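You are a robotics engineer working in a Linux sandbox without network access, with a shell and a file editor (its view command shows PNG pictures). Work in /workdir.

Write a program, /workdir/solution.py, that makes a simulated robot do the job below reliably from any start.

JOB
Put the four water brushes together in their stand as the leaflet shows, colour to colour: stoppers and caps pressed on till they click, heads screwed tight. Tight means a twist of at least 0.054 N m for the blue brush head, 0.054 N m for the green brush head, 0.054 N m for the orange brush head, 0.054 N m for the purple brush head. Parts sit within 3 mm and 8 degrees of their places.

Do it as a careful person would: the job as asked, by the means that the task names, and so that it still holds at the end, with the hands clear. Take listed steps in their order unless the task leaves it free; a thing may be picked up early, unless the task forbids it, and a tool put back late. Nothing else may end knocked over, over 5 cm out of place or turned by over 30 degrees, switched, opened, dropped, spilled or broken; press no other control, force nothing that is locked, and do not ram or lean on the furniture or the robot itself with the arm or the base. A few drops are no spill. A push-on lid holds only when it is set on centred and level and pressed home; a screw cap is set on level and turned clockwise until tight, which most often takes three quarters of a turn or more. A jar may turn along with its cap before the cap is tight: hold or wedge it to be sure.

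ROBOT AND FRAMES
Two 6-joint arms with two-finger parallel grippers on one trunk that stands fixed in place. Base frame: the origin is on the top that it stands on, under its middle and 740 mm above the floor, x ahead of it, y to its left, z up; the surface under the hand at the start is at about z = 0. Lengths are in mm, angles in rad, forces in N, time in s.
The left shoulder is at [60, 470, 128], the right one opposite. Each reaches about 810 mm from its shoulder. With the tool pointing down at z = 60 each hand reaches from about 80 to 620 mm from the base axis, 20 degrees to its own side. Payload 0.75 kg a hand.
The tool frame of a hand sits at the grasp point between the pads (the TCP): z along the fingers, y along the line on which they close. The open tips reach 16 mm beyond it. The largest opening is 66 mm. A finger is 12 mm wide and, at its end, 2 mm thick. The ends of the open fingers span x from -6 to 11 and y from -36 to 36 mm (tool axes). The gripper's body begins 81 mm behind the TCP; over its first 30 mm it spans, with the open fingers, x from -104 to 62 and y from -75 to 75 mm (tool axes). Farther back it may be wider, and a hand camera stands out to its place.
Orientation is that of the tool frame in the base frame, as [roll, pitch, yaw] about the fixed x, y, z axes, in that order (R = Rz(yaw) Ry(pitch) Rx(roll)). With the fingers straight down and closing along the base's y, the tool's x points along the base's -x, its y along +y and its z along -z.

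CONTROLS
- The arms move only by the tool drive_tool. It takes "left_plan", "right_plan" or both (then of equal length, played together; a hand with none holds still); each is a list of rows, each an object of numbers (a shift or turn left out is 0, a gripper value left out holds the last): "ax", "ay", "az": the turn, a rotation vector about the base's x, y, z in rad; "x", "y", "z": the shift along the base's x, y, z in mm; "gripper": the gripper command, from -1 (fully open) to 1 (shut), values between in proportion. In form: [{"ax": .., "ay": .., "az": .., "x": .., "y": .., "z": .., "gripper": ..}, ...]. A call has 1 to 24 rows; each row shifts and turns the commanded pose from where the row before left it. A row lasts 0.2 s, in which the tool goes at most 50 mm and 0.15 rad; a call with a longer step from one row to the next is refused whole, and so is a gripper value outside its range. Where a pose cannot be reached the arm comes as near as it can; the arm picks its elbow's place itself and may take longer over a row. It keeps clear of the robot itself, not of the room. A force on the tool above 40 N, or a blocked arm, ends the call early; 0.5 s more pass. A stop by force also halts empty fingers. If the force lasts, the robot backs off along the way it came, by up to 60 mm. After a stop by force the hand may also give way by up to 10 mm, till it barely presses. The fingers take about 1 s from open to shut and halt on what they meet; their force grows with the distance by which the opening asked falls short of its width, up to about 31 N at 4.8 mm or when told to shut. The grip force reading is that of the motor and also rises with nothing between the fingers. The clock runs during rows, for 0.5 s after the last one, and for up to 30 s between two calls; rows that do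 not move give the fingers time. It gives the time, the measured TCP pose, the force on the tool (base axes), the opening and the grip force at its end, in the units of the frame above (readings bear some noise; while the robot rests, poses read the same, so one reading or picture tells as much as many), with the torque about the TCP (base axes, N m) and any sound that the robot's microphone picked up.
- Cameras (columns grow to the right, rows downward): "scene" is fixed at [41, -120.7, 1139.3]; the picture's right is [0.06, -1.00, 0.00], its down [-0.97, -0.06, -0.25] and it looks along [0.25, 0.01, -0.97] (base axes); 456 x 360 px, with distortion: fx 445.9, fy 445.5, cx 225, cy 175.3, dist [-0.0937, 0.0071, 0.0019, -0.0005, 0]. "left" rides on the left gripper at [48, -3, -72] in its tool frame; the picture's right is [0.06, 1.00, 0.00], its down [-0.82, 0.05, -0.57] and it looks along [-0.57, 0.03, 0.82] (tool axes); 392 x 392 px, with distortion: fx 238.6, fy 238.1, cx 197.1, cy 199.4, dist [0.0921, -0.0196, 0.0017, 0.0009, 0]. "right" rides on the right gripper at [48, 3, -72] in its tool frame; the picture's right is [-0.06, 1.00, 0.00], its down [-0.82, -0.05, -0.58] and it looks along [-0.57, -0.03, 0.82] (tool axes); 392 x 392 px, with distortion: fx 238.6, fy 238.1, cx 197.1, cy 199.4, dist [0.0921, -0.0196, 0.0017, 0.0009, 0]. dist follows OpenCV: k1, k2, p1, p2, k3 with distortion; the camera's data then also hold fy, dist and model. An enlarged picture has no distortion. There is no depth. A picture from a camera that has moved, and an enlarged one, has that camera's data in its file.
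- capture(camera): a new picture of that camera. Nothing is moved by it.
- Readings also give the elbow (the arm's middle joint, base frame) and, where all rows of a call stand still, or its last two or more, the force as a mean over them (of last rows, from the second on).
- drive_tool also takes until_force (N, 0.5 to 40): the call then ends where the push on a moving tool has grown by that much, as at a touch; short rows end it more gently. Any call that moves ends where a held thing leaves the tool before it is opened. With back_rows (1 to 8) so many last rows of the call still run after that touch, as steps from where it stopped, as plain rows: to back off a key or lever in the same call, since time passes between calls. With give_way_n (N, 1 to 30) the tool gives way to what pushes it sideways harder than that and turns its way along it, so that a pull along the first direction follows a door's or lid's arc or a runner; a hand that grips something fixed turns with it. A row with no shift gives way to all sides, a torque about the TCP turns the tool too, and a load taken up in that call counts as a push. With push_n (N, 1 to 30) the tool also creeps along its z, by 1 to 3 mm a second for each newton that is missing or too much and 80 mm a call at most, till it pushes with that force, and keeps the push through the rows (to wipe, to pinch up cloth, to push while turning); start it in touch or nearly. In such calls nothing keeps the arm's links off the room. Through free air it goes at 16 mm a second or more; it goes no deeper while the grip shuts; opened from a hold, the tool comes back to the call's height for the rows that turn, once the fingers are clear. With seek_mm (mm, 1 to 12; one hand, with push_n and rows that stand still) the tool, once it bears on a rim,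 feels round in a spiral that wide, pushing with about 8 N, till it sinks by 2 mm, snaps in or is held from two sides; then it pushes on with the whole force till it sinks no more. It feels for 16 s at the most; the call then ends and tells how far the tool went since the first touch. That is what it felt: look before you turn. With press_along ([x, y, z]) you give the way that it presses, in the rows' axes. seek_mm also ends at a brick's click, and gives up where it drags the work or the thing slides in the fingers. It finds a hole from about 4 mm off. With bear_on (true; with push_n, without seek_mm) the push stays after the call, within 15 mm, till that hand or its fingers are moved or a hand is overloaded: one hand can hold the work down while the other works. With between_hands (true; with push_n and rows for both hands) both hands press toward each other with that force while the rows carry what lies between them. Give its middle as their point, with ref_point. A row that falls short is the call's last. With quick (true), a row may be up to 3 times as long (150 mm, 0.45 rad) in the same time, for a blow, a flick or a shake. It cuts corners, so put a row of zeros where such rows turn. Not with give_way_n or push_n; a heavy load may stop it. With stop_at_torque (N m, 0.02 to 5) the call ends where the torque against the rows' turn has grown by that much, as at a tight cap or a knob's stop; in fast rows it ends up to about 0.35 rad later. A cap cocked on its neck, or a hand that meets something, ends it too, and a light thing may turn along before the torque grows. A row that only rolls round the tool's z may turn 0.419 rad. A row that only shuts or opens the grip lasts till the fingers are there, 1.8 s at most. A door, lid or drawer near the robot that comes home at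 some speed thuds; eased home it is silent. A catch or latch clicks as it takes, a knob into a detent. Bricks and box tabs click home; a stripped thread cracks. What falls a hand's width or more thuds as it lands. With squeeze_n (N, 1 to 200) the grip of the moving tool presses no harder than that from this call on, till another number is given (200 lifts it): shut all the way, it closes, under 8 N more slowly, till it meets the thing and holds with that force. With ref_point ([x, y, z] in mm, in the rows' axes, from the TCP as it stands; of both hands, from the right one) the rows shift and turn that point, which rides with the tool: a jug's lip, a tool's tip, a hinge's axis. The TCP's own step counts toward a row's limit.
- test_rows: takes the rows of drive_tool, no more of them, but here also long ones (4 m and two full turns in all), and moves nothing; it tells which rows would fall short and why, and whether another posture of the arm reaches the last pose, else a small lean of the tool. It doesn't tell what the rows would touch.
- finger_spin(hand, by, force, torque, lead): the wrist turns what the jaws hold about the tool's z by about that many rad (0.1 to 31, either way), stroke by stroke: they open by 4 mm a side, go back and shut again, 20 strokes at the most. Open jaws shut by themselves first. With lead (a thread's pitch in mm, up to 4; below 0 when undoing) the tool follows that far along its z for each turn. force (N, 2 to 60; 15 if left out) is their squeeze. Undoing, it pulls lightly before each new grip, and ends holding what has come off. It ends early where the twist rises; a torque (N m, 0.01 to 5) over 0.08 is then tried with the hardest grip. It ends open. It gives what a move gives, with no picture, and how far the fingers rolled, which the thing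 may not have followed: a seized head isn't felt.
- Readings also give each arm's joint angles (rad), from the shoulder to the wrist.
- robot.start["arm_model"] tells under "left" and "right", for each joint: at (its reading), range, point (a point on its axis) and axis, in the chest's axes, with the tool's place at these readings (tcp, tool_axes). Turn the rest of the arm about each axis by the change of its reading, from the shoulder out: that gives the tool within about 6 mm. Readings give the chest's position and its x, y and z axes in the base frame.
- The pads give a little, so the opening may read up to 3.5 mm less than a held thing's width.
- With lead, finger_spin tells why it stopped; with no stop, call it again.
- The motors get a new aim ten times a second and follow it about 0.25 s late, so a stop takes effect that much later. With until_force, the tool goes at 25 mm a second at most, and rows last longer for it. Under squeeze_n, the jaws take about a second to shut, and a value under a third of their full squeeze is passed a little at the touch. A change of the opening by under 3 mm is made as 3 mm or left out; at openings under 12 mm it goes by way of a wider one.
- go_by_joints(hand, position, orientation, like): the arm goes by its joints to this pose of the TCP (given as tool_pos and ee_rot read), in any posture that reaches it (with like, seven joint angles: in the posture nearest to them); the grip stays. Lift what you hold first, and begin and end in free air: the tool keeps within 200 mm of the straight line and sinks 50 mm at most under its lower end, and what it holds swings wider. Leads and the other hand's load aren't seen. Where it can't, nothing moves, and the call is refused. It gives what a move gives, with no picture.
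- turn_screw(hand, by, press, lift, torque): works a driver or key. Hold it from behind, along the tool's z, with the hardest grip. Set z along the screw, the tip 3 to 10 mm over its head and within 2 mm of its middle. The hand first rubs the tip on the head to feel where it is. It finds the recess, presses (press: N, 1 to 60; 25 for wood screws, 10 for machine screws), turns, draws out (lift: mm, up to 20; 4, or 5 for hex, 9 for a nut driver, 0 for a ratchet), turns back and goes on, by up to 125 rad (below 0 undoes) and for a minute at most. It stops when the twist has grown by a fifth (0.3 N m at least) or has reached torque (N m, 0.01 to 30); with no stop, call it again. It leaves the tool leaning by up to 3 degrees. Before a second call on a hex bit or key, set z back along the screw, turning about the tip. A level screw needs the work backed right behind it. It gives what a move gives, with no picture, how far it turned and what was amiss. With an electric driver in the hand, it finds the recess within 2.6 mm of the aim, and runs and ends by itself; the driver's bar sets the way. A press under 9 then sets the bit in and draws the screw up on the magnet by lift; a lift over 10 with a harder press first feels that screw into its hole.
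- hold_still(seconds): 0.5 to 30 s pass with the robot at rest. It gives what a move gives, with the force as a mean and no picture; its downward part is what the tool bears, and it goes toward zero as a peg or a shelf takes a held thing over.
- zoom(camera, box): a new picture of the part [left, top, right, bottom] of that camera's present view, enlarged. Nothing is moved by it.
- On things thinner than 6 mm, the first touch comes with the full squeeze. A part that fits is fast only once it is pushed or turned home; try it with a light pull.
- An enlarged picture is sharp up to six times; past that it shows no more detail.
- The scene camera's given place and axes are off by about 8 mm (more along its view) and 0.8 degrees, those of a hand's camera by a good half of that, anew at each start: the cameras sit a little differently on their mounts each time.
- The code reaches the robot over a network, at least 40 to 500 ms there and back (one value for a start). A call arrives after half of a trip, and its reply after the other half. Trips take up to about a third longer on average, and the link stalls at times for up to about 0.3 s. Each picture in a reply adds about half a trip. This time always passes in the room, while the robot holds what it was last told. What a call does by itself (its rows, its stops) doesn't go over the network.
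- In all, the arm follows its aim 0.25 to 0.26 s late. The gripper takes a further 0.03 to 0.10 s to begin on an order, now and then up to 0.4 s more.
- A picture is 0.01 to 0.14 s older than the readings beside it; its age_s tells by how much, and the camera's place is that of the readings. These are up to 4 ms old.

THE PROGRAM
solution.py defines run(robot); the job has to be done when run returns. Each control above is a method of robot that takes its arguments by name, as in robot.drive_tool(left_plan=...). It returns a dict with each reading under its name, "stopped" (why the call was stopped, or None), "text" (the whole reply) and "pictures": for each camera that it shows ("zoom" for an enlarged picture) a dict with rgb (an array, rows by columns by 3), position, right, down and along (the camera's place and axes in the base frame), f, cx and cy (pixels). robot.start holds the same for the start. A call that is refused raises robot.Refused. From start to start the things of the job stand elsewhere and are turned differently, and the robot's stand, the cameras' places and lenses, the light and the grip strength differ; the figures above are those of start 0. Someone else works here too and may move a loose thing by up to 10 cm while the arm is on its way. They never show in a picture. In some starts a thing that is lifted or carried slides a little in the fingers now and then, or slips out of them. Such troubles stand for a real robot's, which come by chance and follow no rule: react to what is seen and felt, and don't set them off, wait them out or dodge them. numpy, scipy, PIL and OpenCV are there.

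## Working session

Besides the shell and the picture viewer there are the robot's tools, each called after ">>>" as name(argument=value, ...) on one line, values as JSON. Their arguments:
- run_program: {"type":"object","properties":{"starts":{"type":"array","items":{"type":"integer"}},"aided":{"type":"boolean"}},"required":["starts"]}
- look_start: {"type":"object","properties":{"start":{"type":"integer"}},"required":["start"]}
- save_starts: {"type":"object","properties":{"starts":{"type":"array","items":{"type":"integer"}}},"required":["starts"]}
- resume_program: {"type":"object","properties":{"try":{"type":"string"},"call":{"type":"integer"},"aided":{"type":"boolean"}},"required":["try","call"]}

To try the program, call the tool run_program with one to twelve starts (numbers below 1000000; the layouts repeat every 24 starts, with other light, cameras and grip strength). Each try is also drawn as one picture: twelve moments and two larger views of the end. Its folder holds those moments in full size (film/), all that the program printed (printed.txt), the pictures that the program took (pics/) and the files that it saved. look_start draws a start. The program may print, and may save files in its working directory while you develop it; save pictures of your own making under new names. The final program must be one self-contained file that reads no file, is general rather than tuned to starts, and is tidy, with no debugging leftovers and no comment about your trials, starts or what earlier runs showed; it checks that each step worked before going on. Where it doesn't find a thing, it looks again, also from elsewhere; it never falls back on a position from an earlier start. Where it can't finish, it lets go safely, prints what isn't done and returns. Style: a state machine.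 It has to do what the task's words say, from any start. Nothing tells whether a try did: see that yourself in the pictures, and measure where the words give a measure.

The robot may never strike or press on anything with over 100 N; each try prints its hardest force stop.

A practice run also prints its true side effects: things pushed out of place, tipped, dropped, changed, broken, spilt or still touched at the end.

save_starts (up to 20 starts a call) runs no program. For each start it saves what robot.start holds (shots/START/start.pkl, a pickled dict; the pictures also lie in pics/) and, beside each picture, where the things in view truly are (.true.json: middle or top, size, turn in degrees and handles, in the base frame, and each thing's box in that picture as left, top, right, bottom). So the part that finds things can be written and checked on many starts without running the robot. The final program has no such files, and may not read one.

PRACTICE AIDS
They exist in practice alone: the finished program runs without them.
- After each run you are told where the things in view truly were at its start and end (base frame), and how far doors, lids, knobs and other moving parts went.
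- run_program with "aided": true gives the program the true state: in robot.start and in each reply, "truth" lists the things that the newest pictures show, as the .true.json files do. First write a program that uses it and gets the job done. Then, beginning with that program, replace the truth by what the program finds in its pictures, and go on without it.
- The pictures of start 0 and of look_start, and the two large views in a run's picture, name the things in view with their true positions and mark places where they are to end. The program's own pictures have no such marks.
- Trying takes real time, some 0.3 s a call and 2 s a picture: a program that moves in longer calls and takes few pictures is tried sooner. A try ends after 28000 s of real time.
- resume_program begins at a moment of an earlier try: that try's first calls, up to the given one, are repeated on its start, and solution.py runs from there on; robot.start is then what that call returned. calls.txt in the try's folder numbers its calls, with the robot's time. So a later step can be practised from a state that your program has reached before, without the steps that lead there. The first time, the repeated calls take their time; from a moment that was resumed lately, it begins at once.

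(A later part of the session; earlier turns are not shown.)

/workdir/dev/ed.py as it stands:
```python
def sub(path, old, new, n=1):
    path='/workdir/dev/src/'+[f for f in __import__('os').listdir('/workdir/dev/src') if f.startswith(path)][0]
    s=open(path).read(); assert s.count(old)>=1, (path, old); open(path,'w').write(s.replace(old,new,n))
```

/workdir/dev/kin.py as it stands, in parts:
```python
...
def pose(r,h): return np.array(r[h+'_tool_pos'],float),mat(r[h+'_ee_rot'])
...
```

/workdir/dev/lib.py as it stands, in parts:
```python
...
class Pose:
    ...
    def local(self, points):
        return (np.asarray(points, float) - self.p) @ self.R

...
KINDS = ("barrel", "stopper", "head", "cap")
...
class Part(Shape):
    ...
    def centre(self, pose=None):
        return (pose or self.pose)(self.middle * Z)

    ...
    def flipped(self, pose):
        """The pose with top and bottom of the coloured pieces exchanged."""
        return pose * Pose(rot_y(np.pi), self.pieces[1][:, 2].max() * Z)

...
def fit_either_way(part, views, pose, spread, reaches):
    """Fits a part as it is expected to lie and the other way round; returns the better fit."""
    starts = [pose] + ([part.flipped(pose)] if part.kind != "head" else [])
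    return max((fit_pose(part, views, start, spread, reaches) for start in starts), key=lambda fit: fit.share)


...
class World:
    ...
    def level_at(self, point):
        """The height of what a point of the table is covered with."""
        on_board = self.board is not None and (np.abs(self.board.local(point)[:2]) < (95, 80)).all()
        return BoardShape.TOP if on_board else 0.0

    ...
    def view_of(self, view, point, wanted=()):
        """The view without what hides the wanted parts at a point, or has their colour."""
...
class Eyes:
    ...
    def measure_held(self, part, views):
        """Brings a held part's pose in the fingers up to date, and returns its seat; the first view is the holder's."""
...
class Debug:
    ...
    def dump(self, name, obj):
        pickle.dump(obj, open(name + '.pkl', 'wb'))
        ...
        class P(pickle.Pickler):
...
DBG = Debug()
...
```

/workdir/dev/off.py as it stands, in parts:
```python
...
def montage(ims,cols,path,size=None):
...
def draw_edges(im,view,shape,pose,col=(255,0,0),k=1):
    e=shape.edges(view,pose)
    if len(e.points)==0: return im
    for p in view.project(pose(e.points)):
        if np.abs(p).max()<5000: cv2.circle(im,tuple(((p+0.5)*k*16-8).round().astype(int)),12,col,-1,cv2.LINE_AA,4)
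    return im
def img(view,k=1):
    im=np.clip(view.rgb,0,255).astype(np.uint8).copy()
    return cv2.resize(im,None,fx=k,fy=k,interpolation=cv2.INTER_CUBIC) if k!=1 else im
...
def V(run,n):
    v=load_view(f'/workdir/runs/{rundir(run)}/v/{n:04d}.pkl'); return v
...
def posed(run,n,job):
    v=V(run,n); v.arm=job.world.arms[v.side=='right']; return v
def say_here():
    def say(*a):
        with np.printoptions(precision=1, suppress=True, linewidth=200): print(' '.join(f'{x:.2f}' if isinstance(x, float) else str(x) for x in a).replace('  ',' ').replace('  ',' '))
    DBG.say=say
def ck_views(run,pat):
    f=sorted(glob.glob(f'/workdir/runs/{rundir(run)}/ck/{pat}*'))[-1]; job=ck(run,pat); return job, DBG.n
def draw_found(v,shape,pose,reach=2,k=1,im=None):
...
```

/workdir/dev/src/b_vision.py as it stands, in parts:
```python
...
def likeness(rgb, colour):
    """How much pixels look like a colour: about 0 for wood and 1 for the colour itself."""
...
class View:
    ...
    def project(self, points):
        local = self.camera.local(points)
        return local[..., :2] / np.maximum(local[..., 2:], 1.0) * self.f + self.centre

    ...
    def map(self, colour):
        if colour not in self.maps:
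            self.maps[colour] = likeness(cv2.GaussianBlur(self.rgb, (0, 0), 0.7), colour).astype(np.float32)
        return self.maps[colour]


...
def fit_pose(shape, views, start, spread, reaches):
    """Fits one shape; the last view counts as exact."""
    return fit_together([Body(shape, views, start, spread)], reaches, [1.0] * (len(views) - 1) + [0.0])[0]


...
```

```bash
cd /workdir/dev; cat src/z_job.py; cat off.py t1.py t2.py; cat build.py rs.sh tr.sh lw.sh
```

```text
# ---------------------------------------------------------------- the state machine

State = enum.Enum("State", "CALIBRATE SURVEY CHOOSE FIND INSPECT TAKE LAY_ASIDE LINE_UP INSERT PRESS RELEASE "
                           "CHECK PUSH_HOME SCREW RECOVER LOCATE FINISH DONE")


class Job:
    """Each state is the method of the same name; it returns the next state or raises Trouble."""
    MOST_FAILURES, MOST_SETBACKS = 10, 50
    STAGES = {"barrel": (21.0, DROP), "stopper": (2.0,), "head": (12.0, 3.5), "cap": (14.0, 2.0)}

    def __init__(self, robot):
        self.robot = robot
        self.world = world = World()
        left, right = world.arms = [Arm(robot, side, world) for side in ("left", "right")]
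        left.other, right.other = right, left
        self.eyes, self.planner = Eyes(world), Planner(world)
        self.part = self.arm = self.plan = self.seat = self.trouble = None
        self.views = []
        self.setbacks = 0

    def run(self, state=State.CALIBRATE):
        while state is not State.DONE:
            DBG.state(self, state)  #DBG
            try:
                state = getattr(self, state.name.lower())()
            except (Trouble, self.robot.Refused) as trouble:
                DBG.say("TROUBLE:", trouble)  #DBG
                self.trouble, state = trouble, State.RECOVER

    def calibrate(self):
        for arm in self.world.arms:
            arm.park()
        for arm in self.world.arms:
            self.eyes.calibrate(arm)
        return State.SURVEY

    def survey(self):
        world = self.world
        views = self.eyes.survey()
        leaflet = world.leaflet_shape.find(views)
        world.leaflet = leaflet and leaflet.pose
        board = world.board_shape.find([world.table_view(view) for view in views])
        world.board = board and board.pose
        world.floor = 0.0
        self.eyes.note(views)
        return State.CHOOSE

    def choose(self):
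        """Takes the parts kind by kind, as the leaflet does; one that gave trouble waits for the others."""
        world = self.world
        ready = [part for part in world.parts.values() if not part.done and part.failures < self.MOST_FAILURES
                 and all(lower.done for lower in world.below(part))]
        if not ready or self.setbacks > self.MOST_SETBACKS:
            return State.FINISH
        self.part = part = min(ready, key=lambda part: (KINDS.index(part.kind), not part.placed, part.failures // 2))
        if part.placed:
            return State.CHECK
        return State.FIND if part.pose is None else State.INSPECT

    def find(self):
        self.eyes.search(self.part, self.part.last_seen)
        return State.INSPECT

    def inspect(self):
        part = self.part
        part.last_seen = part.centre()
        self.views = self.eyes.inspect(part)
        self.plan = self.planner.direct(part, part.pose)
        if self.plan is None or self.plan.total > 4.5:
            self.plan = self.planner.indirect(part) or self.plan
        if self.plan is None:
            raise Trouble(f"no grasp fits the {part.name}")
        p = self.plan; DBG.say("plan", p.arm.side, p.hold.side, np.degrees(p.hold.tilt), p.hold.height, p.opening, p.cost, getattr(p, "total", None), p.grip(p.hold.height * Z), p.posture)  #DBG
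        return State.TAKE

    def take(self):
        part, plan = self.part, self.plan
        self.arm = arm = plan.arm
        part.pose = plan.pose
        part.tried.append((arm, plan.posture))
        arm.set_opening(plan.opening)
        arm.visit([plan.above])
        pose, self.views = self.eyes.aim_at(arm, part, self.views), []
        goal, pads = pose * plan.grip.inverse(), plan.grip(plan.hold.height * Z)
        arm.settle(goal.shifted((2 * part.radius + 5) * Z), pads, 1.2, 3.0, 3)
        arm.glide(goal, 30)
        arm.settle(goal, pads, 1.5, 1.2, 2)
        arm.shut(200)
        DBG.say("shut", arm.opening, arm.reply[arm.side + "_finger_force"], goal(pads) - arm.tool()(pads), arm.force)  #DBG
        grip = arm.tool().inverse() * pose
        lift = arm.tool().shifted(HOVER * Z)
        if abs(arm.opening + 1.5 - 2 * part.radius) > 3:
            arm.set_opening(plan.opening)
            arm.glide(lift)
            raise Trouble(f"the fingers missed the {part.name}")
        part.grip = plan.grip.shifted((grip(plan.hold.height * Z) - pads) * [1, 0, 1])
        part.pose, part.holder, arm.load = None, arm, part
        arm.relax()
        arm.glide(lift, 60)
        self.check_hold()
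        return State.LINE_UP if self.planner.settings(arm, part, part.grip) else State.LAY_ASIDE

    def check_hold(self):
        arm, part = self.arm, self.part
        if arm.opening < 2 * part.radius - 5:
            part.last_seen = arm.tool().p
            part.holder = arm.load = None
            raise Trouble(f"the {part.name} slipped out")

    def lay_aside(self):
        """Lays the held part where, and as, a good grasp can reach it."""
        arm, part = self.arm, self.part
        laying = self.planner.aside(arm, part, part.grip, part.last_seen, {})
        if laying is None:
            raise Trouble(f"no place to lay the {part.name}")
        pose, _, above = laying
        arm.visit([above])
        self.check_hold()
        goal = pose * part.grip.inverse()
        arm.glide(goal, 30, free=False)
        arm.relax()
        arm.set_opening(2 * part.radius + 8)
        part.pose, part.holder, arm.load = part.lying(part.centre(pose) * [1, 1, 0] + part.radius * Z, np.arctan2(*pose.axis[1::-1])), None, None
        arm.glide(goal.shifted(HOVER * Z), 60)
        return State.CHOOSE

    def aim(self, height):
        """The tool's pose that puts the held part so high above its seat."""
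        now = self.part.where()
        if self.part.kind == "barrel":
            R = max((spun(self.seat, a).R for a in (0, np.pi)), key=lambda R: R[:, 0] @ now.R[:, 0])
        else:
            R = frame_along(self.seat.axis, now.R[:, 0])
        return Pose(R, self.seat(height * Z)) * self.part.grip.inverse()

    def line_up(self):
        """Brings the held part over its seat, by what both cameras see of the two."""
        arm, part, eyes = self.arm, self.part, self.eyes
        self.seat = self.world.seat(part)
        if norm(self.seat.local(part.where().p)[:2]) > 15:
            arm.visit(above for _, _, above in self.planner.settings(arm, part, part.grip))
            self.check_hold()
            eyes.watch(arm.other, part, self.seat.p - (arm.tool() * arm.camera_mount()).p)
        height = ENTRY[part.kind] + 12
        arm.glide(self.aim(height))
        for k in range(5):
            views = eyes.side_views(part, (arm, arm.other))
            eyes.measure_grip(part, views, k == 0)
            self.seat = eyes.measure_place(part, views)
            height = ENTRY[part.kind] + 4
            goal = self.aim(height)
            miss = goal(part.grip.p) - arm.tool()(part.grip.p)
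            slant = angle_between(part.where().axis, self.seat.axis)
            DBG.say("miss", miss, np.degrees(slant))  #DBG
            if norm(miss[:2]) > 3 or slant > rad(3):
                arm.glide(self.aim(height + 6))
                continue
            arm.settle(goal, part.grip.p, 0.5, 2.0)
            DBG.say("settled", goal(part.grip.p) - arm.tool()(part.grip.p), DBG.miss[-1][0])  #DBG
            return State.INSERT
        raise Trouble(f"the {part.name} does not line up")

    def insert(self):
        arm, part = self.arm, self.part
        arm.sounds = ""
        for height in self.STAGES[part.kind]:
            arm.glide(self.aim(height), 20, free=False)
            DBG.say("stage", height, self.seat.local(part.where().p), arm.force, arm.sounds, arm.opening)  #DBG
            self.check_hold()
            if self.seat.local(part.where().p)[2] > height + 5:
                arm.relax()
                arm.glide(self.aim(ENTRY[part.kind] + 12))
                raise Trouble(f"the {part.name} is caught on a rim")
        if part.kind in ("stopper", "cap"):
            return State.PRESS
        arm.relax()
        return State.RELEASE

    def bear_down(self, goal, point):
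        """Presses harder and harder on the part until it snaps home."""
        arm, part = self.arm, self.part
        for force in (12, 20, 28, 36, 44, 52, 60, 68):
            reply = arm.push(goal, point, -force * self.seat.axis)
            sunk = self.seat.local(arm.tool().p) - self.seat.local(goal.p)
            DBG.say("press", force, sunk, arm.force, arm.sounds, arm.opening)  #DBG
            part.fastened = "snap" in arm.sounds or "click" in arm.sounds
            if part.fastened or reply["stopped"] or norm(arm.force) > 32 or norm(sunk) > 7:
                break
        arm.relax()

    def press(self):
        self.bear_down(self.aim(0), self.seat.p)
        return State.RELEASE

    def release(self):
        arm, part = self.arm, self.part
        arm.set_opening(2 * part.radius + 9)
        part.pose, part.placed, part.holder, arm.load = self.seat, True, None, None
        tool = arm.tool()
        arm.glide(tool.shifted(-32 * tool.axis + 6 * Z), 50)
        self.views = self.eyes.side_views(part, (arm, arm.other))
        return State.CHECK

    def check(self):
        """Measures how a set part sits, and decides what it still needs."""
        part, world, eyes = self.part, self.world, self.eyes
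        views, self.views = self.views or eyes.two_sides(part), []
        if part.kind != "barrel":
            eyes.measure_place(part, views)
        self.seat, pose = world.seat(part), eyes.measure_seating(part, views)
        if pose is None:
            part.last_seen, part.pose, part.placed = self.seat.p, None, False
            raise Trouble(f"the {part.name} is not in its place")
        part.pose = pose
        world.stand_shape.filled.add(part.colour)
        DBG.say("truth", DBG.versus(part, pose))  #DBG
        height = self.seat.local(pose.p)[2]
        if part.kind == "barrel" or (part.fastened and height < 1.5):
            part.done = True
            return State.CHOOSE
        return State.SCREW if part.kind == "head" else State.PUSH_HOME

    def push_home(self):
        """Presses a stopper or a cap from above with the tips of the shut fingers."""
        part, tips = self.part, np.array([PAD_MIDDLE, 0, 16.0])
        ways = self.planner.from_above(part, (part.length, tips), 30, (0, 8, 16, 24))
        if not ways:
            raise Trouble(f"the {part.name} is out of reach")
        self.arm, q, above = ways[0]
        arm, goal = self.arm, self.arm.chain.forward(q)
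        arm.sounds = ""
        arm.set_opening(0)
        arm.visit([above])
        arm.settle(goal.shifted(5 * Z), tips, 0.7, 2.0)
        arm.glide(goal, 20, free=False)
        self.bear_down(goal, goal(tips))
        arm.glide(arm.chain.forward(above))
        part.failures += 1
        return State.CHECK if part.fastened else State.CHOOSE

    def screw(self):
        """Turns a head on from above, stroke by stroke, until the twist has stopped the hand twice running."""
        part = self.part
        for arm, q, above in self.planner.from_above(part, (23 - self.seat.local(part.pose.p)[2], 0 * Z), 62, (0, 2, 4, 6)):
            first, last = self.planner.sweep(arm, q, part)
            if last - first > 1.5:
                break
        else:
            raise Trouble(f"the {part.name} cannot be turned")
        self.arm, way = arm, arm.chain.sign[5]
        q[5] = above[5] = way * first
        goal = arm.chain.forward(q)
        DBG.say("sweep", arm.side, first, last, q)  #DBG
        arm.set_opening(28)
        arm.visit([above])
        arm.settle(goal.shifted(38 * Z), 0 * Z, 1.0, 3.0, 3)
        arm.glide(goal, 30)
        turned, stops = 0.0, 0
        while stops < 2 and turned < 32:
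            arm.settle(goal, 0 * Z, 0.7, 1.5, 4)
            arm.shut(200)
            if abs(arm.opening + 1.5 - 2 * part.radius) > 2.5:
                raise Trouble(f"the fingers missed the {part.name}")
            angle, stopped = arm.twist(min(last - first, 1.2) if stops else last - first, 0.22, stop_at_torque=0.12)
            DBG.say("twist", angle, stopped, arm.reply[arm.side + "_moment"], arm.opening, self.seat.local(arm.tool().p))  #DBG
            turned += angle
            stops = stops + 1 if stopped and "torque" in stopped else 0
            arm.set_opening(28)
            if arm.twist(first - way * arm.command[5], 0.4)[1]:
                raise Trouble("the hand met something as it turned back")
        arm.glide(arm.chain.forward(above), 50)
        part.fastened = stops == 2
        part.failures += 1
        return State.CHECK

    def withdraw(self, arm):
        """Takes a hand out from among things: straight up with a load, backwards without."""
        if self.world.clearance(arm, arm.true_angles()) < 8:
            arm.relax()
            if not arm.load:
                arm.set_opening(max(arm.opening, 2 * self.part.radius + 7))
            tool = arm.tool()
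            arm.glide(tool.shifted(40 * Z if arm.load else 10 * Z - 35 * tool.axis), free=False)

    def recover(self):
        """Frees the hand after a trouble, and decides from where to go on."""
        self.setbacks += 1
        self.views, part = [], self.part
        if self.setbacks > (self.MOST_SETBACKS + 5 if part else 4):
            return State.FINISH
        if part is None:
            return State.CALIBRATE
        part.failures += 1
        if part.holder:
            self.check_hold()
        if self.arm:
            self.withdraw(self.arm)
        if part.holder and (part.failures % 3 == 0 or part.failures >= self.MOST_FAILURES or self.setbacks > self.MOST_SETBACKS):
            return State.LAY_ASIDE
        if isinstance(self.trouble, StandMoved):
            return State.LOCATE
        return State.LINE_UP if part.holder else State.CHOOSE

    def locate(self):
        part = self.part
        arm = part.holder.other if part.holder else self.world.nearest_arm(self.world.stand.p)
        self.eyes.locate_stand(arm)
        self.eyes.sight_stand(arm, Eyes.STAND_LOOKS[:3])
        return State.LINE_UP if part.holder else State.CHOOSE

    def finish(self):
        for arm in self.world.arms:
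            try:
                arm.park()
            except (Trouble, self.robot.Refused) as trouble:
                print(f"The {arm.side} arm is not parked: {trouble}.")
        left = [part.name for part in self.world.parts.values() if not part.done]
        print("Not done: " + ", ".join(left) if left else "All four brushes are put together.")
        return State.DONE


def run(robot):
    DBG.launch(robot); return  #DBG
    Job(robot).run()
"""offline helpers"""
import sys, glob, pickle, os
sys.path.insert(0,'/workdir/dev')
from lib import *
def load_view(path):
    d=pickle.load(open(path,'rb'))
    v=View(d['picture'],Pose(*d['camera']),Pose(*d['tool']),d['opening']); v.d=d; v.motor=d['motor']; v.side=d['side']; v.tag=d['tag']; v.path=path
    return v
def run_views(run,tag=None):
    vs=[load_view(p) for p in sorted(glob.glob(f'/workdir/runs/{run}/v/*.pkl'))]
    return [v for v in vs if tag is None or v.tag==tag]
def montage(ims,cols,path,size=None):
    ims=[np.clip(i,0,255).astype(np.uint8) for i in ims]
    if size: ims=[cv2.resize(i,(size,size*i.shape[0]//i.shape[1]),interpolation=cv2.INTER_AREA if size<i.shape[1] else cv2.INTER_CUBIC) for i in ims]
    h=max(i.shape[0] for i in ims); w=max(i.shape[1] for i in ims); rows=(len(ims)+cols-1)//cols
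    out=np.zeros((rows*h,cols*w,3),np.uint8)
    for k,i in enumerate(ims):
        if i.ndim==2: i=np.dstack([i]*3)
        out[k//cols*h:k//cols*h+i.shape[0],k%cols*w:k%cols*w+i.shape[1]]=i
    cv2.imwrite(path,out[...,::-1])
def draw_edges(im,view,shape,pose,col=(255,0,0),k=1):
    e=shape.edges(view,pose)
    if len(e.points)==0: return im
    for p in view.project(pose(e.points)):
        if np.abs(p).max()<5000: cv2.circle(im,tuple(((p+0.5)*k*16-8).round().astype(int)),12,col,-1,cv2.LINE_AA,4)
    return im
def img(view,k=1):
    im=np.clip(view.rgb,0,255).astype(np.uint8).copy()
    return cv2.resize(im,None,fx=k,fy=k,interpolation=cv2.INTER_CUBIC) if k!=1 else im
RUNS=['009_start0','009_start1']+[f'010_start{s}' for s in (2,5,9,13,18,21,22,23)]
class FakeRobot:
    def __init__(s,n): s.start=pickle.load(open(f'/workdir/shots/{n%24}/start.pkl','rb'))
def offline(run):
    n=int(run.split('start')[1]); w=World(); rb=FakeRobot(n); w.arms=[Arm(rb,s,w) for s in('left','right')]
    return w
def reposed(v,w):
    arm=w.arms[v.side=='right']; tool=arm.chain.forward(arm.true_angles(v.motor))
    u=View(v.d['picture'],tool*arm.camera_mount(),tool,v.d['opening']); u.arm=arm; u.motor=v.motor; u.d=v.d; u.side=v.side; u.tag=v.tag; u.path=v.path
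    return u
def calibrated(run):
    w=offline(run); c=pickle.load(open('/workdir/dev/cal2.pkl','rb'))[run]
    for a,e in zip(w.arms,c['errors']): a.errors=e
    w.stand=Pose(*c['stand']); w.truth=pickle.load(open(f'/workdir/runs/{run}/cal.pkl','rb'))['truth']
    return w
def ck(run, pat):
    import lib
    f=sorted(glob.glob(f'/workdir/runs/{rundir(run)}/ck/{pat}*'))[-1]
    class R:
        class Refused(Exception): pass
    job,state=lib.DBG.load(f,R()); return job
def rundir(run): return run if os.path.isdir('/workdir/runs/'+run) else os.path.basename(sorted(glob.glob(f'/workdir/runs/{run}*'))[0])
def V(run,n):
    v=load_view(f'/workdir/runs/{rundir(run)}/v/{n:04d}.pkl'); return v
def show(run,ns,cols=4,size=392,path='/workdir/my/m.png'):
    ims=[]
    for n in ns:
        v=V(run,n); im=img(v); cv2.putText(im,f'{n} {v.side[0]} {v.tag}',(3,14),0,0.45,(255,255,255),1); ims.append(im)
    montage(ims,min(cols,len(ims)),path,size)
def trace(run):
    f=open(f'/workdir/runs/{rundir(run)}/trace.pkl','rb'); out=[]
    while True:
        try: out.append(pickle.load(f))
        except EOFError: return out
def posed(run,n,job):
    v=V(run,n); v.arm=job.world.arms[v.side=='right']; return v
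def say_here():
    def say(*a):
        with np.printoptions(precision=1, suppress=True, linewidth=200): print(' '.join(f'{x:.2f}' if isinstance(x, float) else str(x) for x in a).replace('  ',' ').replace('  ',' '))
    DBG.say=say
def ck_views(run,pat):
    f=sorted(glob.glob(f'/workdir/runs/{rundir(run)}/ck/{pat}*'))[-1]; job=ck(run,pat); return job, DBG.n
def draw_found(v,shape,pose,reach=2,k=1,im=None):
    im=img(v,k) if im is None else im
    e=shape.edges(v,pose)
    if len(e.points)==0: return im
    e=e.only(v.sees(pose(e.points)[None])[0])
    if len(e.points)==0: return im
    px,nr=e.in_view(v,pose); f,g=find_edges(v,px,nr,e.colours,reach*v.scale(pose(e.points.mean(0))))
    for p,n_,ff,gg in zip(px,nr,f,g):
        P=lambda q:tuple(((q+0.5)*k*16-8).round().astype(int))
        cv2.circle(im,P(p),14,(255,0,0) if gg else (255,255,0),-1,cv2.LINE_AA,4)
        if gg: cv2.circle(im,P(p+n_*ff),14,(0,255,0),-1,cv2.LINE_AA,4)
    return im
from off import *
import re
say_here()
def at_view(job,views):
    for v in views: v.arm.motor=v.motor; v.arm.opening=v.d['opening']
for s,c in ((10,'0198_RECOVER'),(10,'0282_INSERT'),(7,'0205_INSERT'),(3,'0355_INSERT'),(3,'0362_INSERT'),(1,'0641_RECOVER'),(3,'0840_RECOVER'),(6,'0633_RECOVER'),(6,'0855_RECOVER'),(7,'1071_RECOVER'),(11,'0126_RECOVER'),(8,'0896_RECOVER'),(6,'0319_RECOVER')):
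    run=f'024_start{s}'; job,n=ck_views(run,c); vs=[posed(run,k,job) for k in (n-1,n)]; at_view(job,vs); print(s,c,job.part.name,n,end=' ')
    try: job.eyes.measure_held(job.part,vs)
    except Trouble as t: print('   ',t)
for s,c in ((4,'0312_CHECK'),(5,'1031_CHECK'),(5,'0895_CHECK'),(6,'1018_CHECK'),(12,'0496_CHECK')):
    run=f'024_start{s}'
    try: job,n=ck_views(run,c)
    except IndexError: job,n=ck_views(run,c[:4]+'_RECOVER')
    vs=[posed(run,k,job) for k in (n-1,n)]; at_view(job,vs); print(s,c,n,end=' ')
    try: job.eyes.measure_set(job.part,vs)
    except Trouble as t: print('   ',t)
from off import *
DBG.say=lambda *a:None
ims=[]
for s,c in ((1,'0641_RECOVER'),(3,'0840_RECOVER'),(6,'0633_RECOVER'),(7,'1071_RECOVER'),(11,'0126_RECOVER'),(12,'0496_RECOVER')):
    run=f'024_start{s}'; job,n=ck_views(run,c); vs=[posed(run,k,job) for k in (n-1,n)]; p=job.part; w=job.world
    for v in vs: v.arm.motor=v.motor; v.arm.opening=v.d['opening']
    try: (job.eyes.measure_held if p.holder else job.eyes.measure_set)(p,vs)
    except Trouble as t: pass
    B=job.eyes.place_body(p,vs)
    for i,v in enumerate(vs):
        im=draw_found(w.view_of(v,p.centre(p.where()),[p]),p,p.where())
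        ims.append(draw_found(B.views[i],B.shape,B.start,im=im))
montage(ims,4,'/workdir/my/m.png',392)
import glob,sys,os
final='final' in sys.argv; main=[a for a in sys.argv[1:] if a.endswith('.py')]
fs=sorted(glob.glob('/workdir/dev/src/*.py'))
if final: fs=[f for f in fs if 'y_debug' not in f]
s=''.join(open(f).read() for f in fs)+''.join('\n\n'+open(f).read() for f in main)
if final: s=''.join(l for l in s.splitlines(True) if '#DBG' not in l)
open('/workdir/dev/lib.py' if 'lib' in sys.argv else '/workdir/solution.py','w').write(s)
compile(s,'solution.py','exec')
#!/bin/bash
# rs.sh run call-prefix [extra main files]
f=$(ls /workdir/runs/$1*/ck/$2* | head -1); echo "RESUME = '$f'" > /workdir/dev/m_res.py; shift; shift
cd /workdir/dev; python3 build.py m_res.py "$@"; echo $f
#!/bin/bash
# tr.sh run : troubles per start
for d in $(ls -d /workdir/runs/$1* | sort -t t -k3 -n); do echo "--- $(basename $d) $(tail -1 $d/log.txt | sed -e 's/.*(real/(real/') $(tail -1 $d/printed.txt 2>/dev/null | cut -c1-60)"
python3 - $d <<'PY'
import sys,re,itertools
st='';out=[]
for l in open(sys.argv[1]+'/log.txt'):
    m=re.match(r'\[(\d+)s c(\d+) v(\d+)\] (.*)',l)
    if not m: continue
    t=m.group(4)
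    if t.startswith('=='): st=t[3:].split(' (real')[0]
    elif t.startswith(('TROUBLE','CRASH','stand moved')):
        w=st.split(); msg=t.replace('TROUBLE: ','').replace('the '+' '.join(w[1:]),'it')[:70]
        out.append((st+': '+msg,m.group(2)))
seen={}
for k,c in out: seen.setdefault(k,[]).append(c)
for k,c in seen.items(): print('  ',k,'@',','.join(c[:3]),f'x{len(c)}' if len(c)>3 else '')
PY
done
#!/bin/bash
# lw.sh run from to : log window by call number
f=$(ls -d /workdir/runs/$1 /workdir/runs/$1_* 2>/dev/null | head -1)
awk -v a=$2 -v b=$3 '{c=$2; sub("c","",c); if (c+0>=a && c+0<=b) print}' $f/log.txt | grep -v "stops so far" | grep -v "== \(CHOOSE\|RELEASE\|INSERT\|PRESS\|RECOVER\)" | sed -e 's/^\[[0-9]*s \(c[0-9]* v[0-9]*\)\]/\1/' -e 's/  */ /g' -e 's/ (real.*//' | cut -c1-${W:-170} | uniq
```

```bash
cd /workdir/dev; python3 build.py lib; cat > t3.py <<'E'
from off import *
say_here()
ims=[]
for s,c in ((1,'0388'),(2,'0308'),(4,'0372'),(5,'0637'),(11,'0274'),(12,'0334')):
    run=f'024_start{s}'; job,n=ck_views(run,c+'_RECOVER'); p=job.part; w=job.world
    with np.printoptions(precision=2,suppress=True):
        print(s,c,p.name,p.centre(),p.pose.axis,'lev',w.level_at(p.centre()),'stand',w.stand.local(p.centre()),'board',w.board.local(p.centre()) if w.board else None,'leaf',w.leaflet.local(p.centre()))
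    for k in (n-1,n):
        v=V(run,k); im=draw_edges(img(v),v,p,p.pose); cv2.putText(im,f'{s} {p.name}',(3,14),0,0.5,(255,255,255),1); ims.append(im)
montage(ims,4,'/workdir/my/m.png',330)
E
python3 t3.py
```

```text
1 0388 orange stopper [ 109.46 -364.22    6.07] [-0.88  0.47  0.03] lev 0.0 stand [ 26.89 415.09   6.07] board [  87.44 -226.89    5.89] leaf [-370.53 -459.32    6.15]
2 0308 blue stopper [ 533.24 -309.4     6.01] [-0.51  0.86 -0.  ] lev 0.0 stand [-253.7   262.31    6.01] board [ 35.16 188.71   5.4 ] leaf [   9.95 -246.93    5.91]
4 0372 green stopper [ 118.74 -365.07    6.12] [ 0.96 -0.28 -0.02] lev 0.0 stand [148.44 316.68   6.12] board [  91.05 -213.51    6.47] leaf [-400.74 -378.08    6.18]
5 0637 orange head [ 365.36 -242.51   24.23] [-0.6   0.8  -0.06] lev 14.0 stand [-10.15 150.85  24.23] board [-33.73  31.51  22.85] leaf [-136.85 -293.43   24.31]
11 0274 blue stopper [ 207.1  -420.32    6.41] [-0.63  0.77 -0.09] lev 0.0 stand [-384.     63.97    6.41] board [  95.6  -132.67    6.65] leaf [-328.62 -330.3     6.45]
12 0334 orange stopper [ 464.42 -324.09    6.02] [ 0.1  1.  -0. ] lev 0.0 stand [ 198.93 -279.96    6.02] board [ 44.08 128.07   6.09] leaf [ -32.31 -339.39    6.02]
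```

View /workdir/my/m.png

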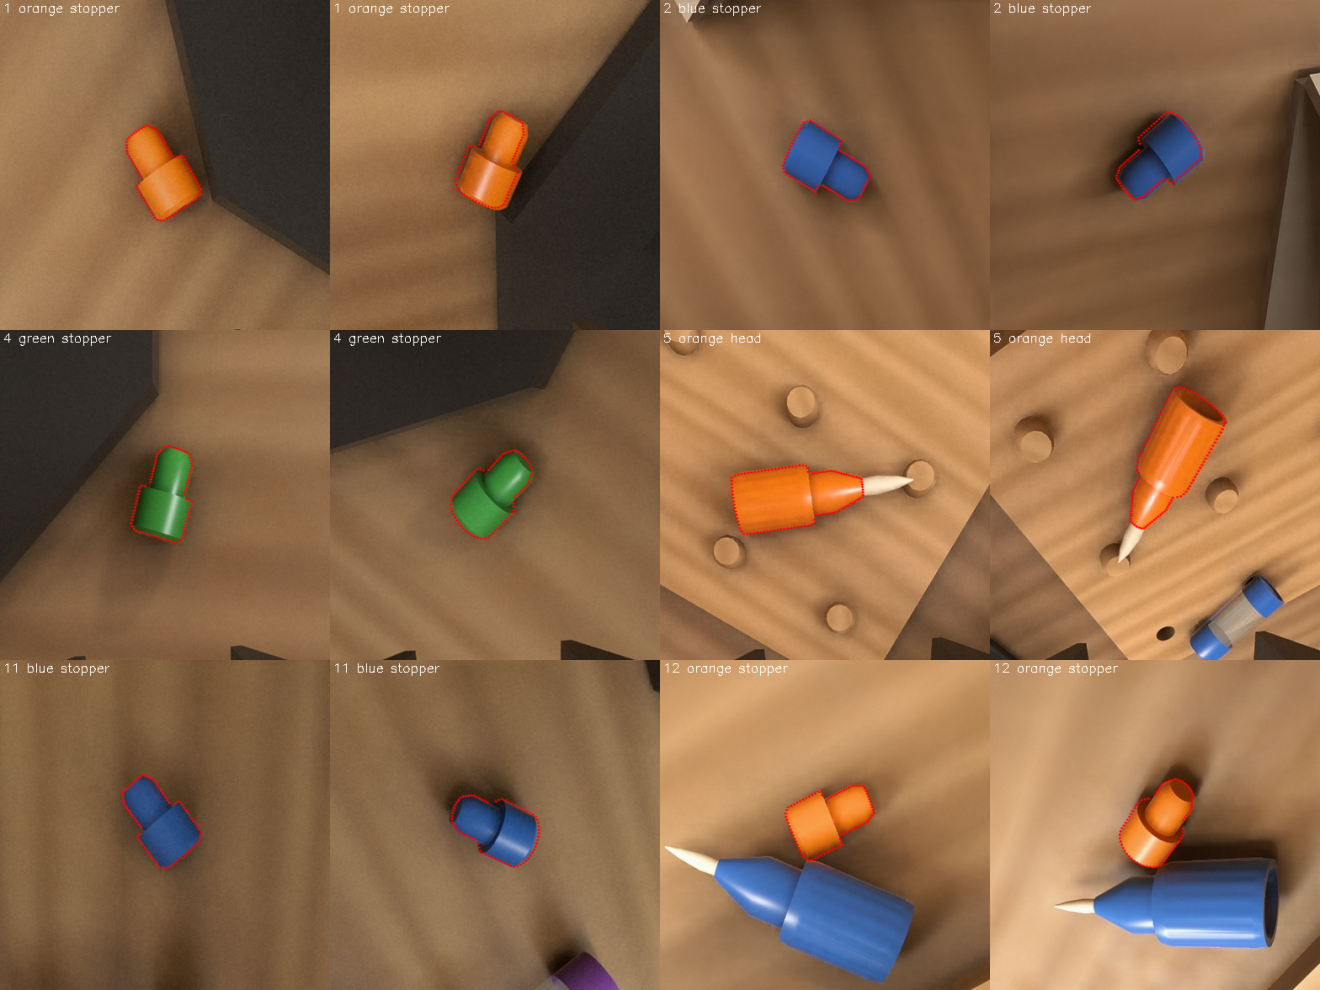

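```bash
cd /workdir/dev; cat > t4.py <<'E'
from off import *
DBG.say=lambda *a:None
rows=[]
for run in sorted(glob.glob('/workdir/runs/024_start*')):
    run=os.path.basename(run)
    for f in sorted(glob.glob(f'/workdir/runs/{run}/ck/*_TAKE.pkl')):
        job,n=ck_views(run,os.path.basename(f)[:9]); p=job.part
        if p.kind!='cap': continue
        w=job.world; vs=[w.view_of(v,p.centre(),[p]) for v in job.views]
        fits=[fit_pose(p,vs,s,(5,5,5,0.3,0.3,0.03),(5,4,3,2,1.5,1)) for s in (p.pose,p.flipped(p.pose))]
        print(run[4:],os.path.basename(f)[:4],p.colour,*[f'{x.share:.2f}/{x.count}' for x in fits])
        rows.append((run,os.path.basename(f)[:9],fits[0].share-fits[1].share,vs,p,fits))
rows.sort(key=lambda r:r[2]); ims=[]
for run,c,d,vs,p,fits in rows[:4]:
    for v in vs:
        for f in fits:
            px=v.project(f.pose(np.vstack(p.pieces))); c0=px.mean(0).astype(int); im=draw_found(v,p,f.pose,1.5,2)
            im=cv2.getRectSubPix(im,(480,480),tuple(map(float,c0*2))); cv2.putText(im,f'{run[4:]} {f.share:.2f}',(3,24),0,0.8,(255,255,255),2); ims.append(im)
montage(ims,4,'/workdir/my/m.png',330)
E
python3 t4.py
```

```text
start1 0624 blue 0.66/140 0.89/189
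start1 0669 green 0.93/197 0.61/131
start1 0707 blue 0.85/179 0.68/145
start1 0726 blue 0.91/198 0.65/138
start10 1078 blue 0.88/186 0.63/133
start10 1119 green 0.94/200 0.64/139
start10 1155 purple 0.92/196 0.65/140
start11 0752 green 0.89/194 0.61/130
start11 0792 orange 0.98/206 0.65/136
start11 0830 purple 0.90/199 0.63/136
start12 0720 blue 0.81/176 0.60/128
start12 0757 green 0.88/189 0.62/132
start12 0791 purple 0.91/194 0.68/142
start2 0620 green 0.88/184 0.66/138
start2 0645 orange 1.00/211 0.67/143
start2 0682 green 0.94/201 0.66/135
start2 0701 green 0.97/208 0.67/144
start3 0816 blue 0.94/206 0.65/140
start3 0860 green 0.92/196 0.64/134
start4 1126 orange 0.92/195 0.64/138
start4 1171 purple 0.90/196 0.63/133
start5 0862 blue 0.96/206 0.65/137
start5 0955 green 0.87/185 0.62/131
start5 1001 purple 0.95/202 0.64/133
start6 0989 blue 0.90/189 0.65/139
start6 1045 purple 0.96/209 0.67/142
start7 0887 blue 0.89/187 0.67/143
start7 0904 blue 0.93/198 0.67/146
start7 0925 blue 0.90/191 0.66/143
start7 0963 green 0.89/187 0.63/136
start7 1004 orange 0.97/209 0.64/135
start7 1049 purple 0.95/200 0.65/141
start8 1080 blue 0.82/177 0.62/131
start8 1120 green 0.89/186 0.57/119
start9 0769 blue 0.92/197 0.66/140
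start9 0809 green 0.87/188 0.67/140
start9 0846 orange 0.99/211 0.67/145
start9 0865 orange 0.99/211 0.67/147
start9 0899 purple 0.96/206 0.66/140
```

View /workdir/my/m.png

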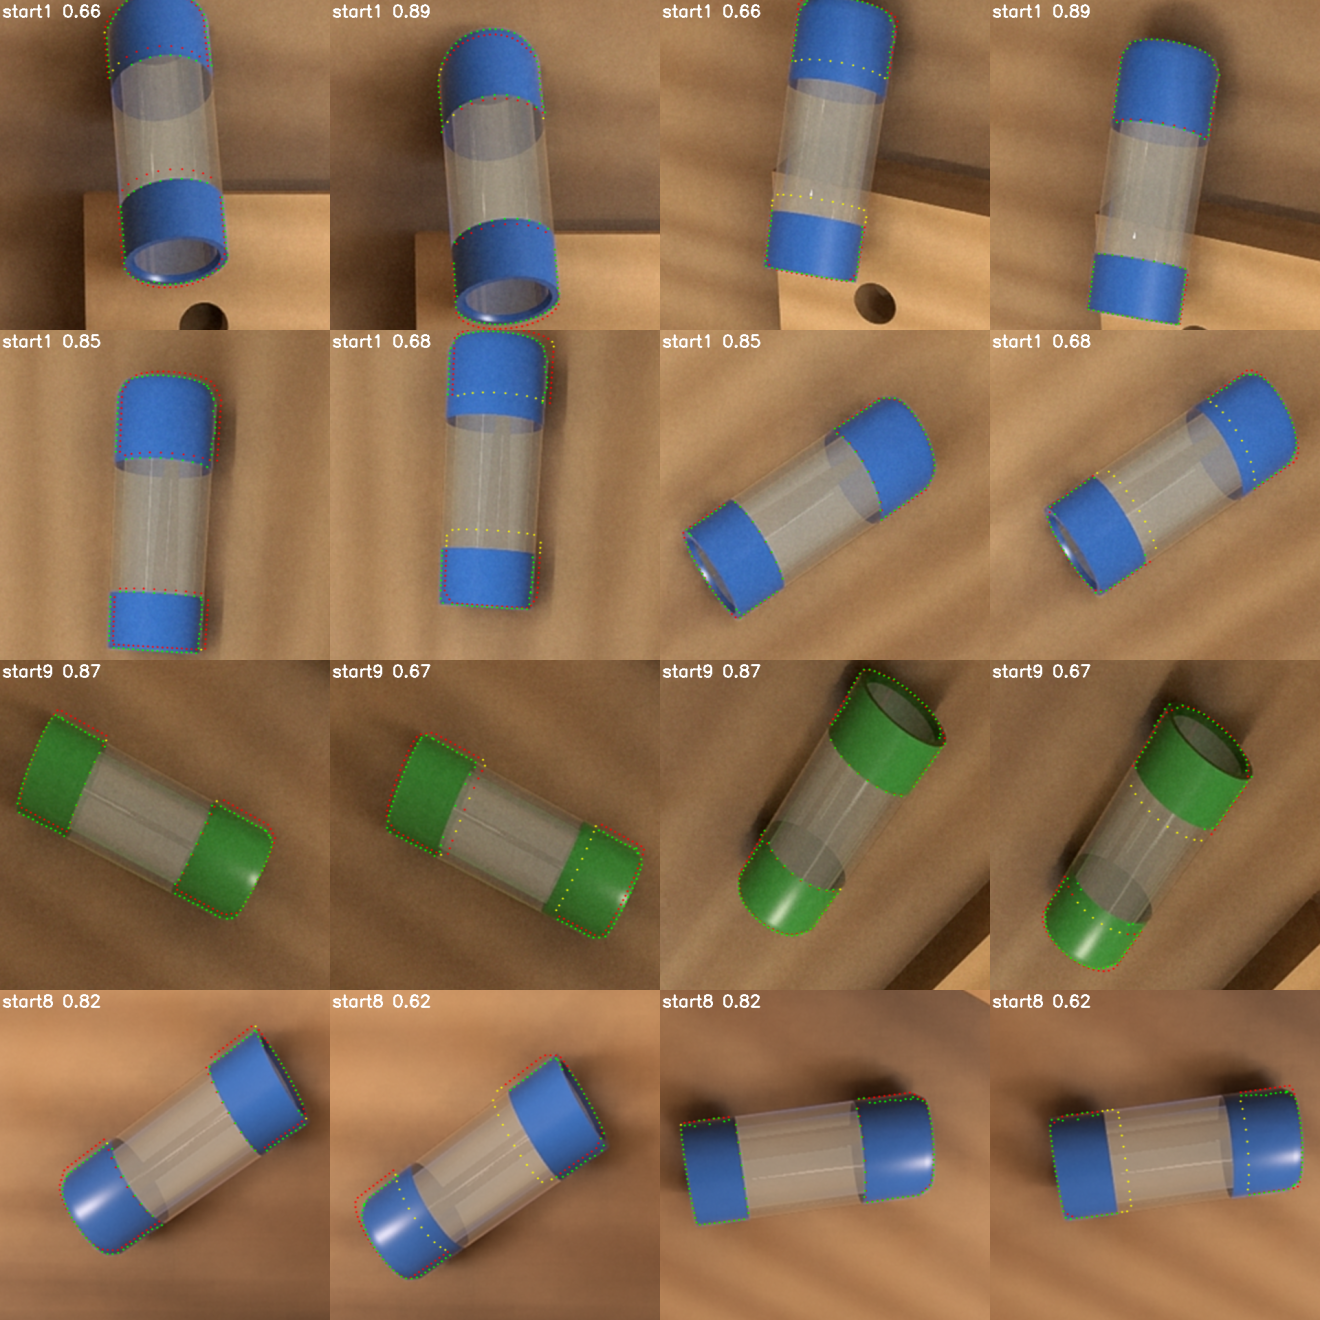

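```bash
cd /workdir/dev; cat > /tmp/e1.py <<'E'
from ed import sub
sub('d_parts','''    starts = [pose] + ([part.flipped(pose)] if part.kind != "head" else [])
    return max((fit_pose(part, views, start, spread, reaches) for start in starts), key=lambda fit: fit.share)
''','''    best = fit_pose(part, views, pose, spread, reaches)
    for _ in range(0 if part.kind == "head" else 2):
        other = fit_pose(part, views, part.flipped(best.pose), spread, reaches)
        if other.share <= best.share:
            break
        best = other
    return best
''')
E
PYTHONPATH=. python3 /tmp/e1.py; python3 build.py lib; cat > t5.py <<'E'
from off import *
DBG.say=lambda *a:None
ims=[]
for s,c in ((6,'0633_RECOVER'),(11,'0126_RECOVER'),(6,'0855_RECOVER')):
    run=f'024_start{s}'; job,n=ck_views(run,c); vs=[posed(run,k,job) for k in (n-1,n)]; p=job.part
    for v in vs:
        ims.append(255*(v.rgb/255)**0.6); ims.append(np.clip(likeness(v.rgb,p.colour),0,1)*255)
montage(ims,4,'/workdir/my/m.png',330)
E
python3 t5.py
```

```text
(no output)
```

View /workdir/my/m.png

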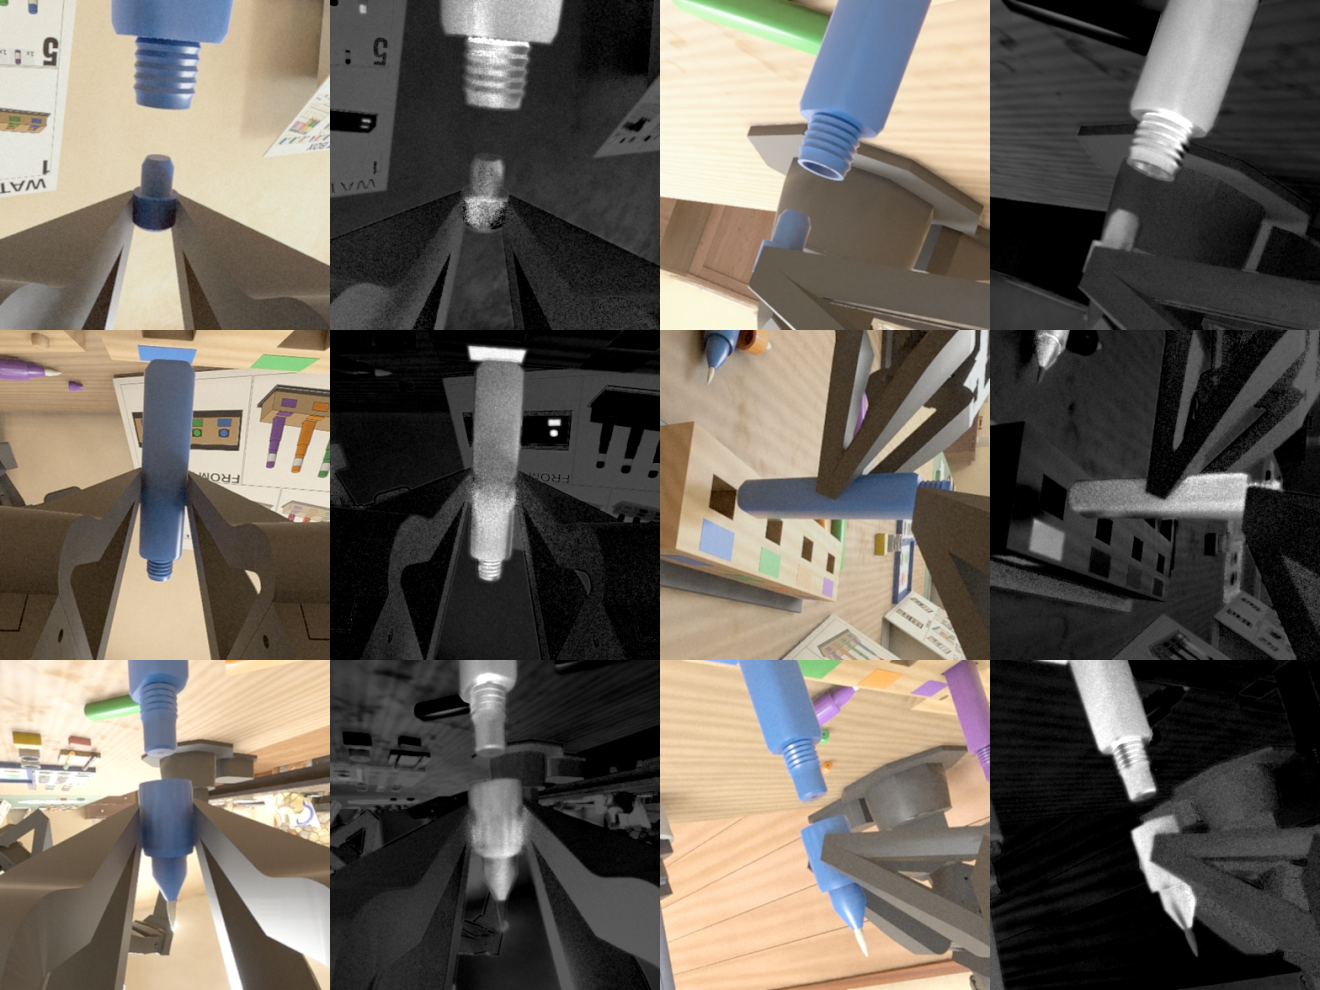

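```bash
cd /workdir/dev; nproc; cat > bench.py <<'E'
"""bench.py RUN : measure_held on the last two views before each INSERT / line-up trouble"""
from off import *
import multiprocessing, lib
def cases(R):
    for run in sorted(glob.glob(f'/workdir/runs/{R}_start*')):
        run=os.path.basename(run); prev=None
        for f in sorted(glob.glob(f'/workdir/runs/{run}/ck/*.pkl'),key=os.path.getmtime):
            b=os.path.basename(f)[:-4]
            if prev and prev.endswith('LINE_UP'): yield run,b,prev
            prev=b
def one(case):
    run,b,prev=case; out=[]
    DBG.say=lambda *a: out.append(a)
    job0,n0=ck_views(run,prev); job,n=ck_views(run,b); p=job.part
    if n-n0<2 or not p.holder: return None
    vs=[posed(run,k,job) for k in (n0+1,n0+2)]
    if vs[0].arm is not p.holder: return None
    for v in vs: v.arm.motor=v.motor; v.arm.opening=v.d['opening']
    p.grip=job0.part.grip
    try: job.eyes.measure_held(p,vs)
    except Trouble as t: pass
    a=[o for o in out if o[0]=='held'][-1]
    return (run[9:],b,p.name,a[1],a[2],a[5],a[6],a[3],a[7])
if __name__=='__main__':
    cv2.setNumThreads(1)
    with multiprocessing.Pool(8) as P: r=[x for x in P.map(one,list(cases(sys.argv[1]))) if x]
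    pickle.dump(r,open('/tmp/bench.pkl','wb'))
    for kind in KINDS:
        for col in ('blue',None,'orange'):
            q=[x for x in r if x[2].endswith(kind) and (x[2].startswith(col) if col else x[2].startswith(('green','purple')))]
            h=np.array([x[3] for x in q]); pl=np.array([x[5] for x in q])
            if len(q): print(kind,col,len(q),'held %.2f min %.2f'%(h.mean(),h.min()),'place %.2f min %.2f'%(pl.mean(),pl.min()))
    with np.printoptions(precision=1,suppress=True):
        for x in r:
            if min(x[3],x[5])<0.55: print(*x[:3],'%.2f %d %.2f %d'%x[3:7],x[7],x[8][:3])
E
time OMP_NUM_THREADS=1 python3 bench.py 024
```

```text
2
barrel blue 14 held 0.71 min 0.49 place 0.88 min 0.56
barrel None 52 held 0.83 min 0.53 place 0.80 min 0.00
barrel orange 35 held 0.87 min 0.60 place 0.88 min 0.08
stopper blue 18 held 0.70 min 0.35 place 0.81 min 0.63
stopper None 23 held 0.90 min 0.81 place 0.88 min 0.68
stopper orange 8 held 0.91 min 0.81 place 0.93 min 0.87
head blue 10 held 0.69 min 0.60 place 0.73 min 0.59
head None 20 held 0.89 min 0.62 place 0.90 min 0.66
head orange 8 held 0.93 min 0.90 place 0.91 min 0.85
cap blue 14 held 0.74 min 0.59 place 0.90 min 0.71
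cap None 17 held 0.94 min 0.88 place 0.85 min 0.75
cap orange 5 held 0.90 min 0.73 place 0.84 min 0.79
11 0126_RECOVER blue barrel 0.49 80 0.99 166 [ 0.1 -1.   0.2 -0.4  0.1  0.2] [-0.3  0.7 -0.1]
11 0132_INSERT blue barrel 0.51 82 0.99 168 [ 0.1 -0.6  0.3  0.3  0.2  0.7] [-0.3  0.9 -0.1]
11 0175_INSERT green barrel 0.53 91 1.00 77 [0.1 0.8 0.2 2.6 0.3 0. ] [-0.4 -1.2 -0.2]
3 0175_INSERT green barrel 0.88 179 0.53 31 [ 0.1 -0.8 -0.3  0.1  0.  -0. ] [-0.6 -0.3 -0.2]
6 0319_RECOVER green barrel 0.78 154 0.33 16 [-0.4 -0.2 -0.3 -0.4  0.3 -0.3] [0.5 0.7 0.1]
6 0325_RECOVER green barrel 0.77 67 0.00 0 [-0.  -1.5 -0.3 -0.9 -0.2 -0.1] [0. 0. 0.]
6 0347_RECOVER green barrel 0.76 148 0.32 15 [-0.2  0.6  0.2  0.6 -0.  -0.4] [ 1.   0.7 -0.1]
6 0408_RECOVER orange barrel 0.70 143 0.08 2 [-0.1 -2.6 -9.3 -1.   0.7  3.7] [-0.  -1.8  0.1]
6 0474_RECOVER green barrel 0.93 199 0.25 13 [-0.2 -0.7 -0.  -1.  -0.  -0.5] [ 0.4 -0.1  0.1]
6 0496_RECOVER green barrel 0.90 191 0.29 14 [-0.3  0.5 -0.3 -0.   0.  -0.4] [ 0.6  0.  -0. ]
6 0518_RECOVER green barrel 0.94 206 0.26 12 [-0.3 -0.  -1.9 -0.1 -0.   0.1] [ 0.4 -0.  -0. ]
6 0566_RECOVER green barrel 0.90 196 0.26 14 [-0.3 -0.2 -0.1 -0.4  0.1 -0.7] [0.5 0.  0.1]
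6 0633_RECOVER blue stopper 0.35 31 0.63 89 [ 0.  -1.3  1.4 -4.1 -0.1 -0. ] [-0.7 -1.1 -0.3]
6 0636_RECOVER blue stopper 0.41 37 0.63 90 [-0.1 -0.3  0.4  0.9  0.2 -0. ] [-0.8 -0.9 -0.2]
6 0729_INSERT blue stopper 0.50 47 0.63 86 [-0.3  0.7 -0.  -1.3  0.  -0. ] [-0.1  0.2 -0.4]
6 0737_INSERT blue stopper 0.50 47 0.68 95 [-0.2 -1.2 -0.2  0.8  0.  -0. ] [ 0.  -0.2 -0.7]
6 0743_RECOVER blue stopper 0.46 45 0.69 98 [-0.2 -1.6 -0.3 -0.2 -0.3  0. ] [ 0.1 -0.1 -0.9]
real	0m13.123s
user	0m24.571s
sys	0m0.773s
```

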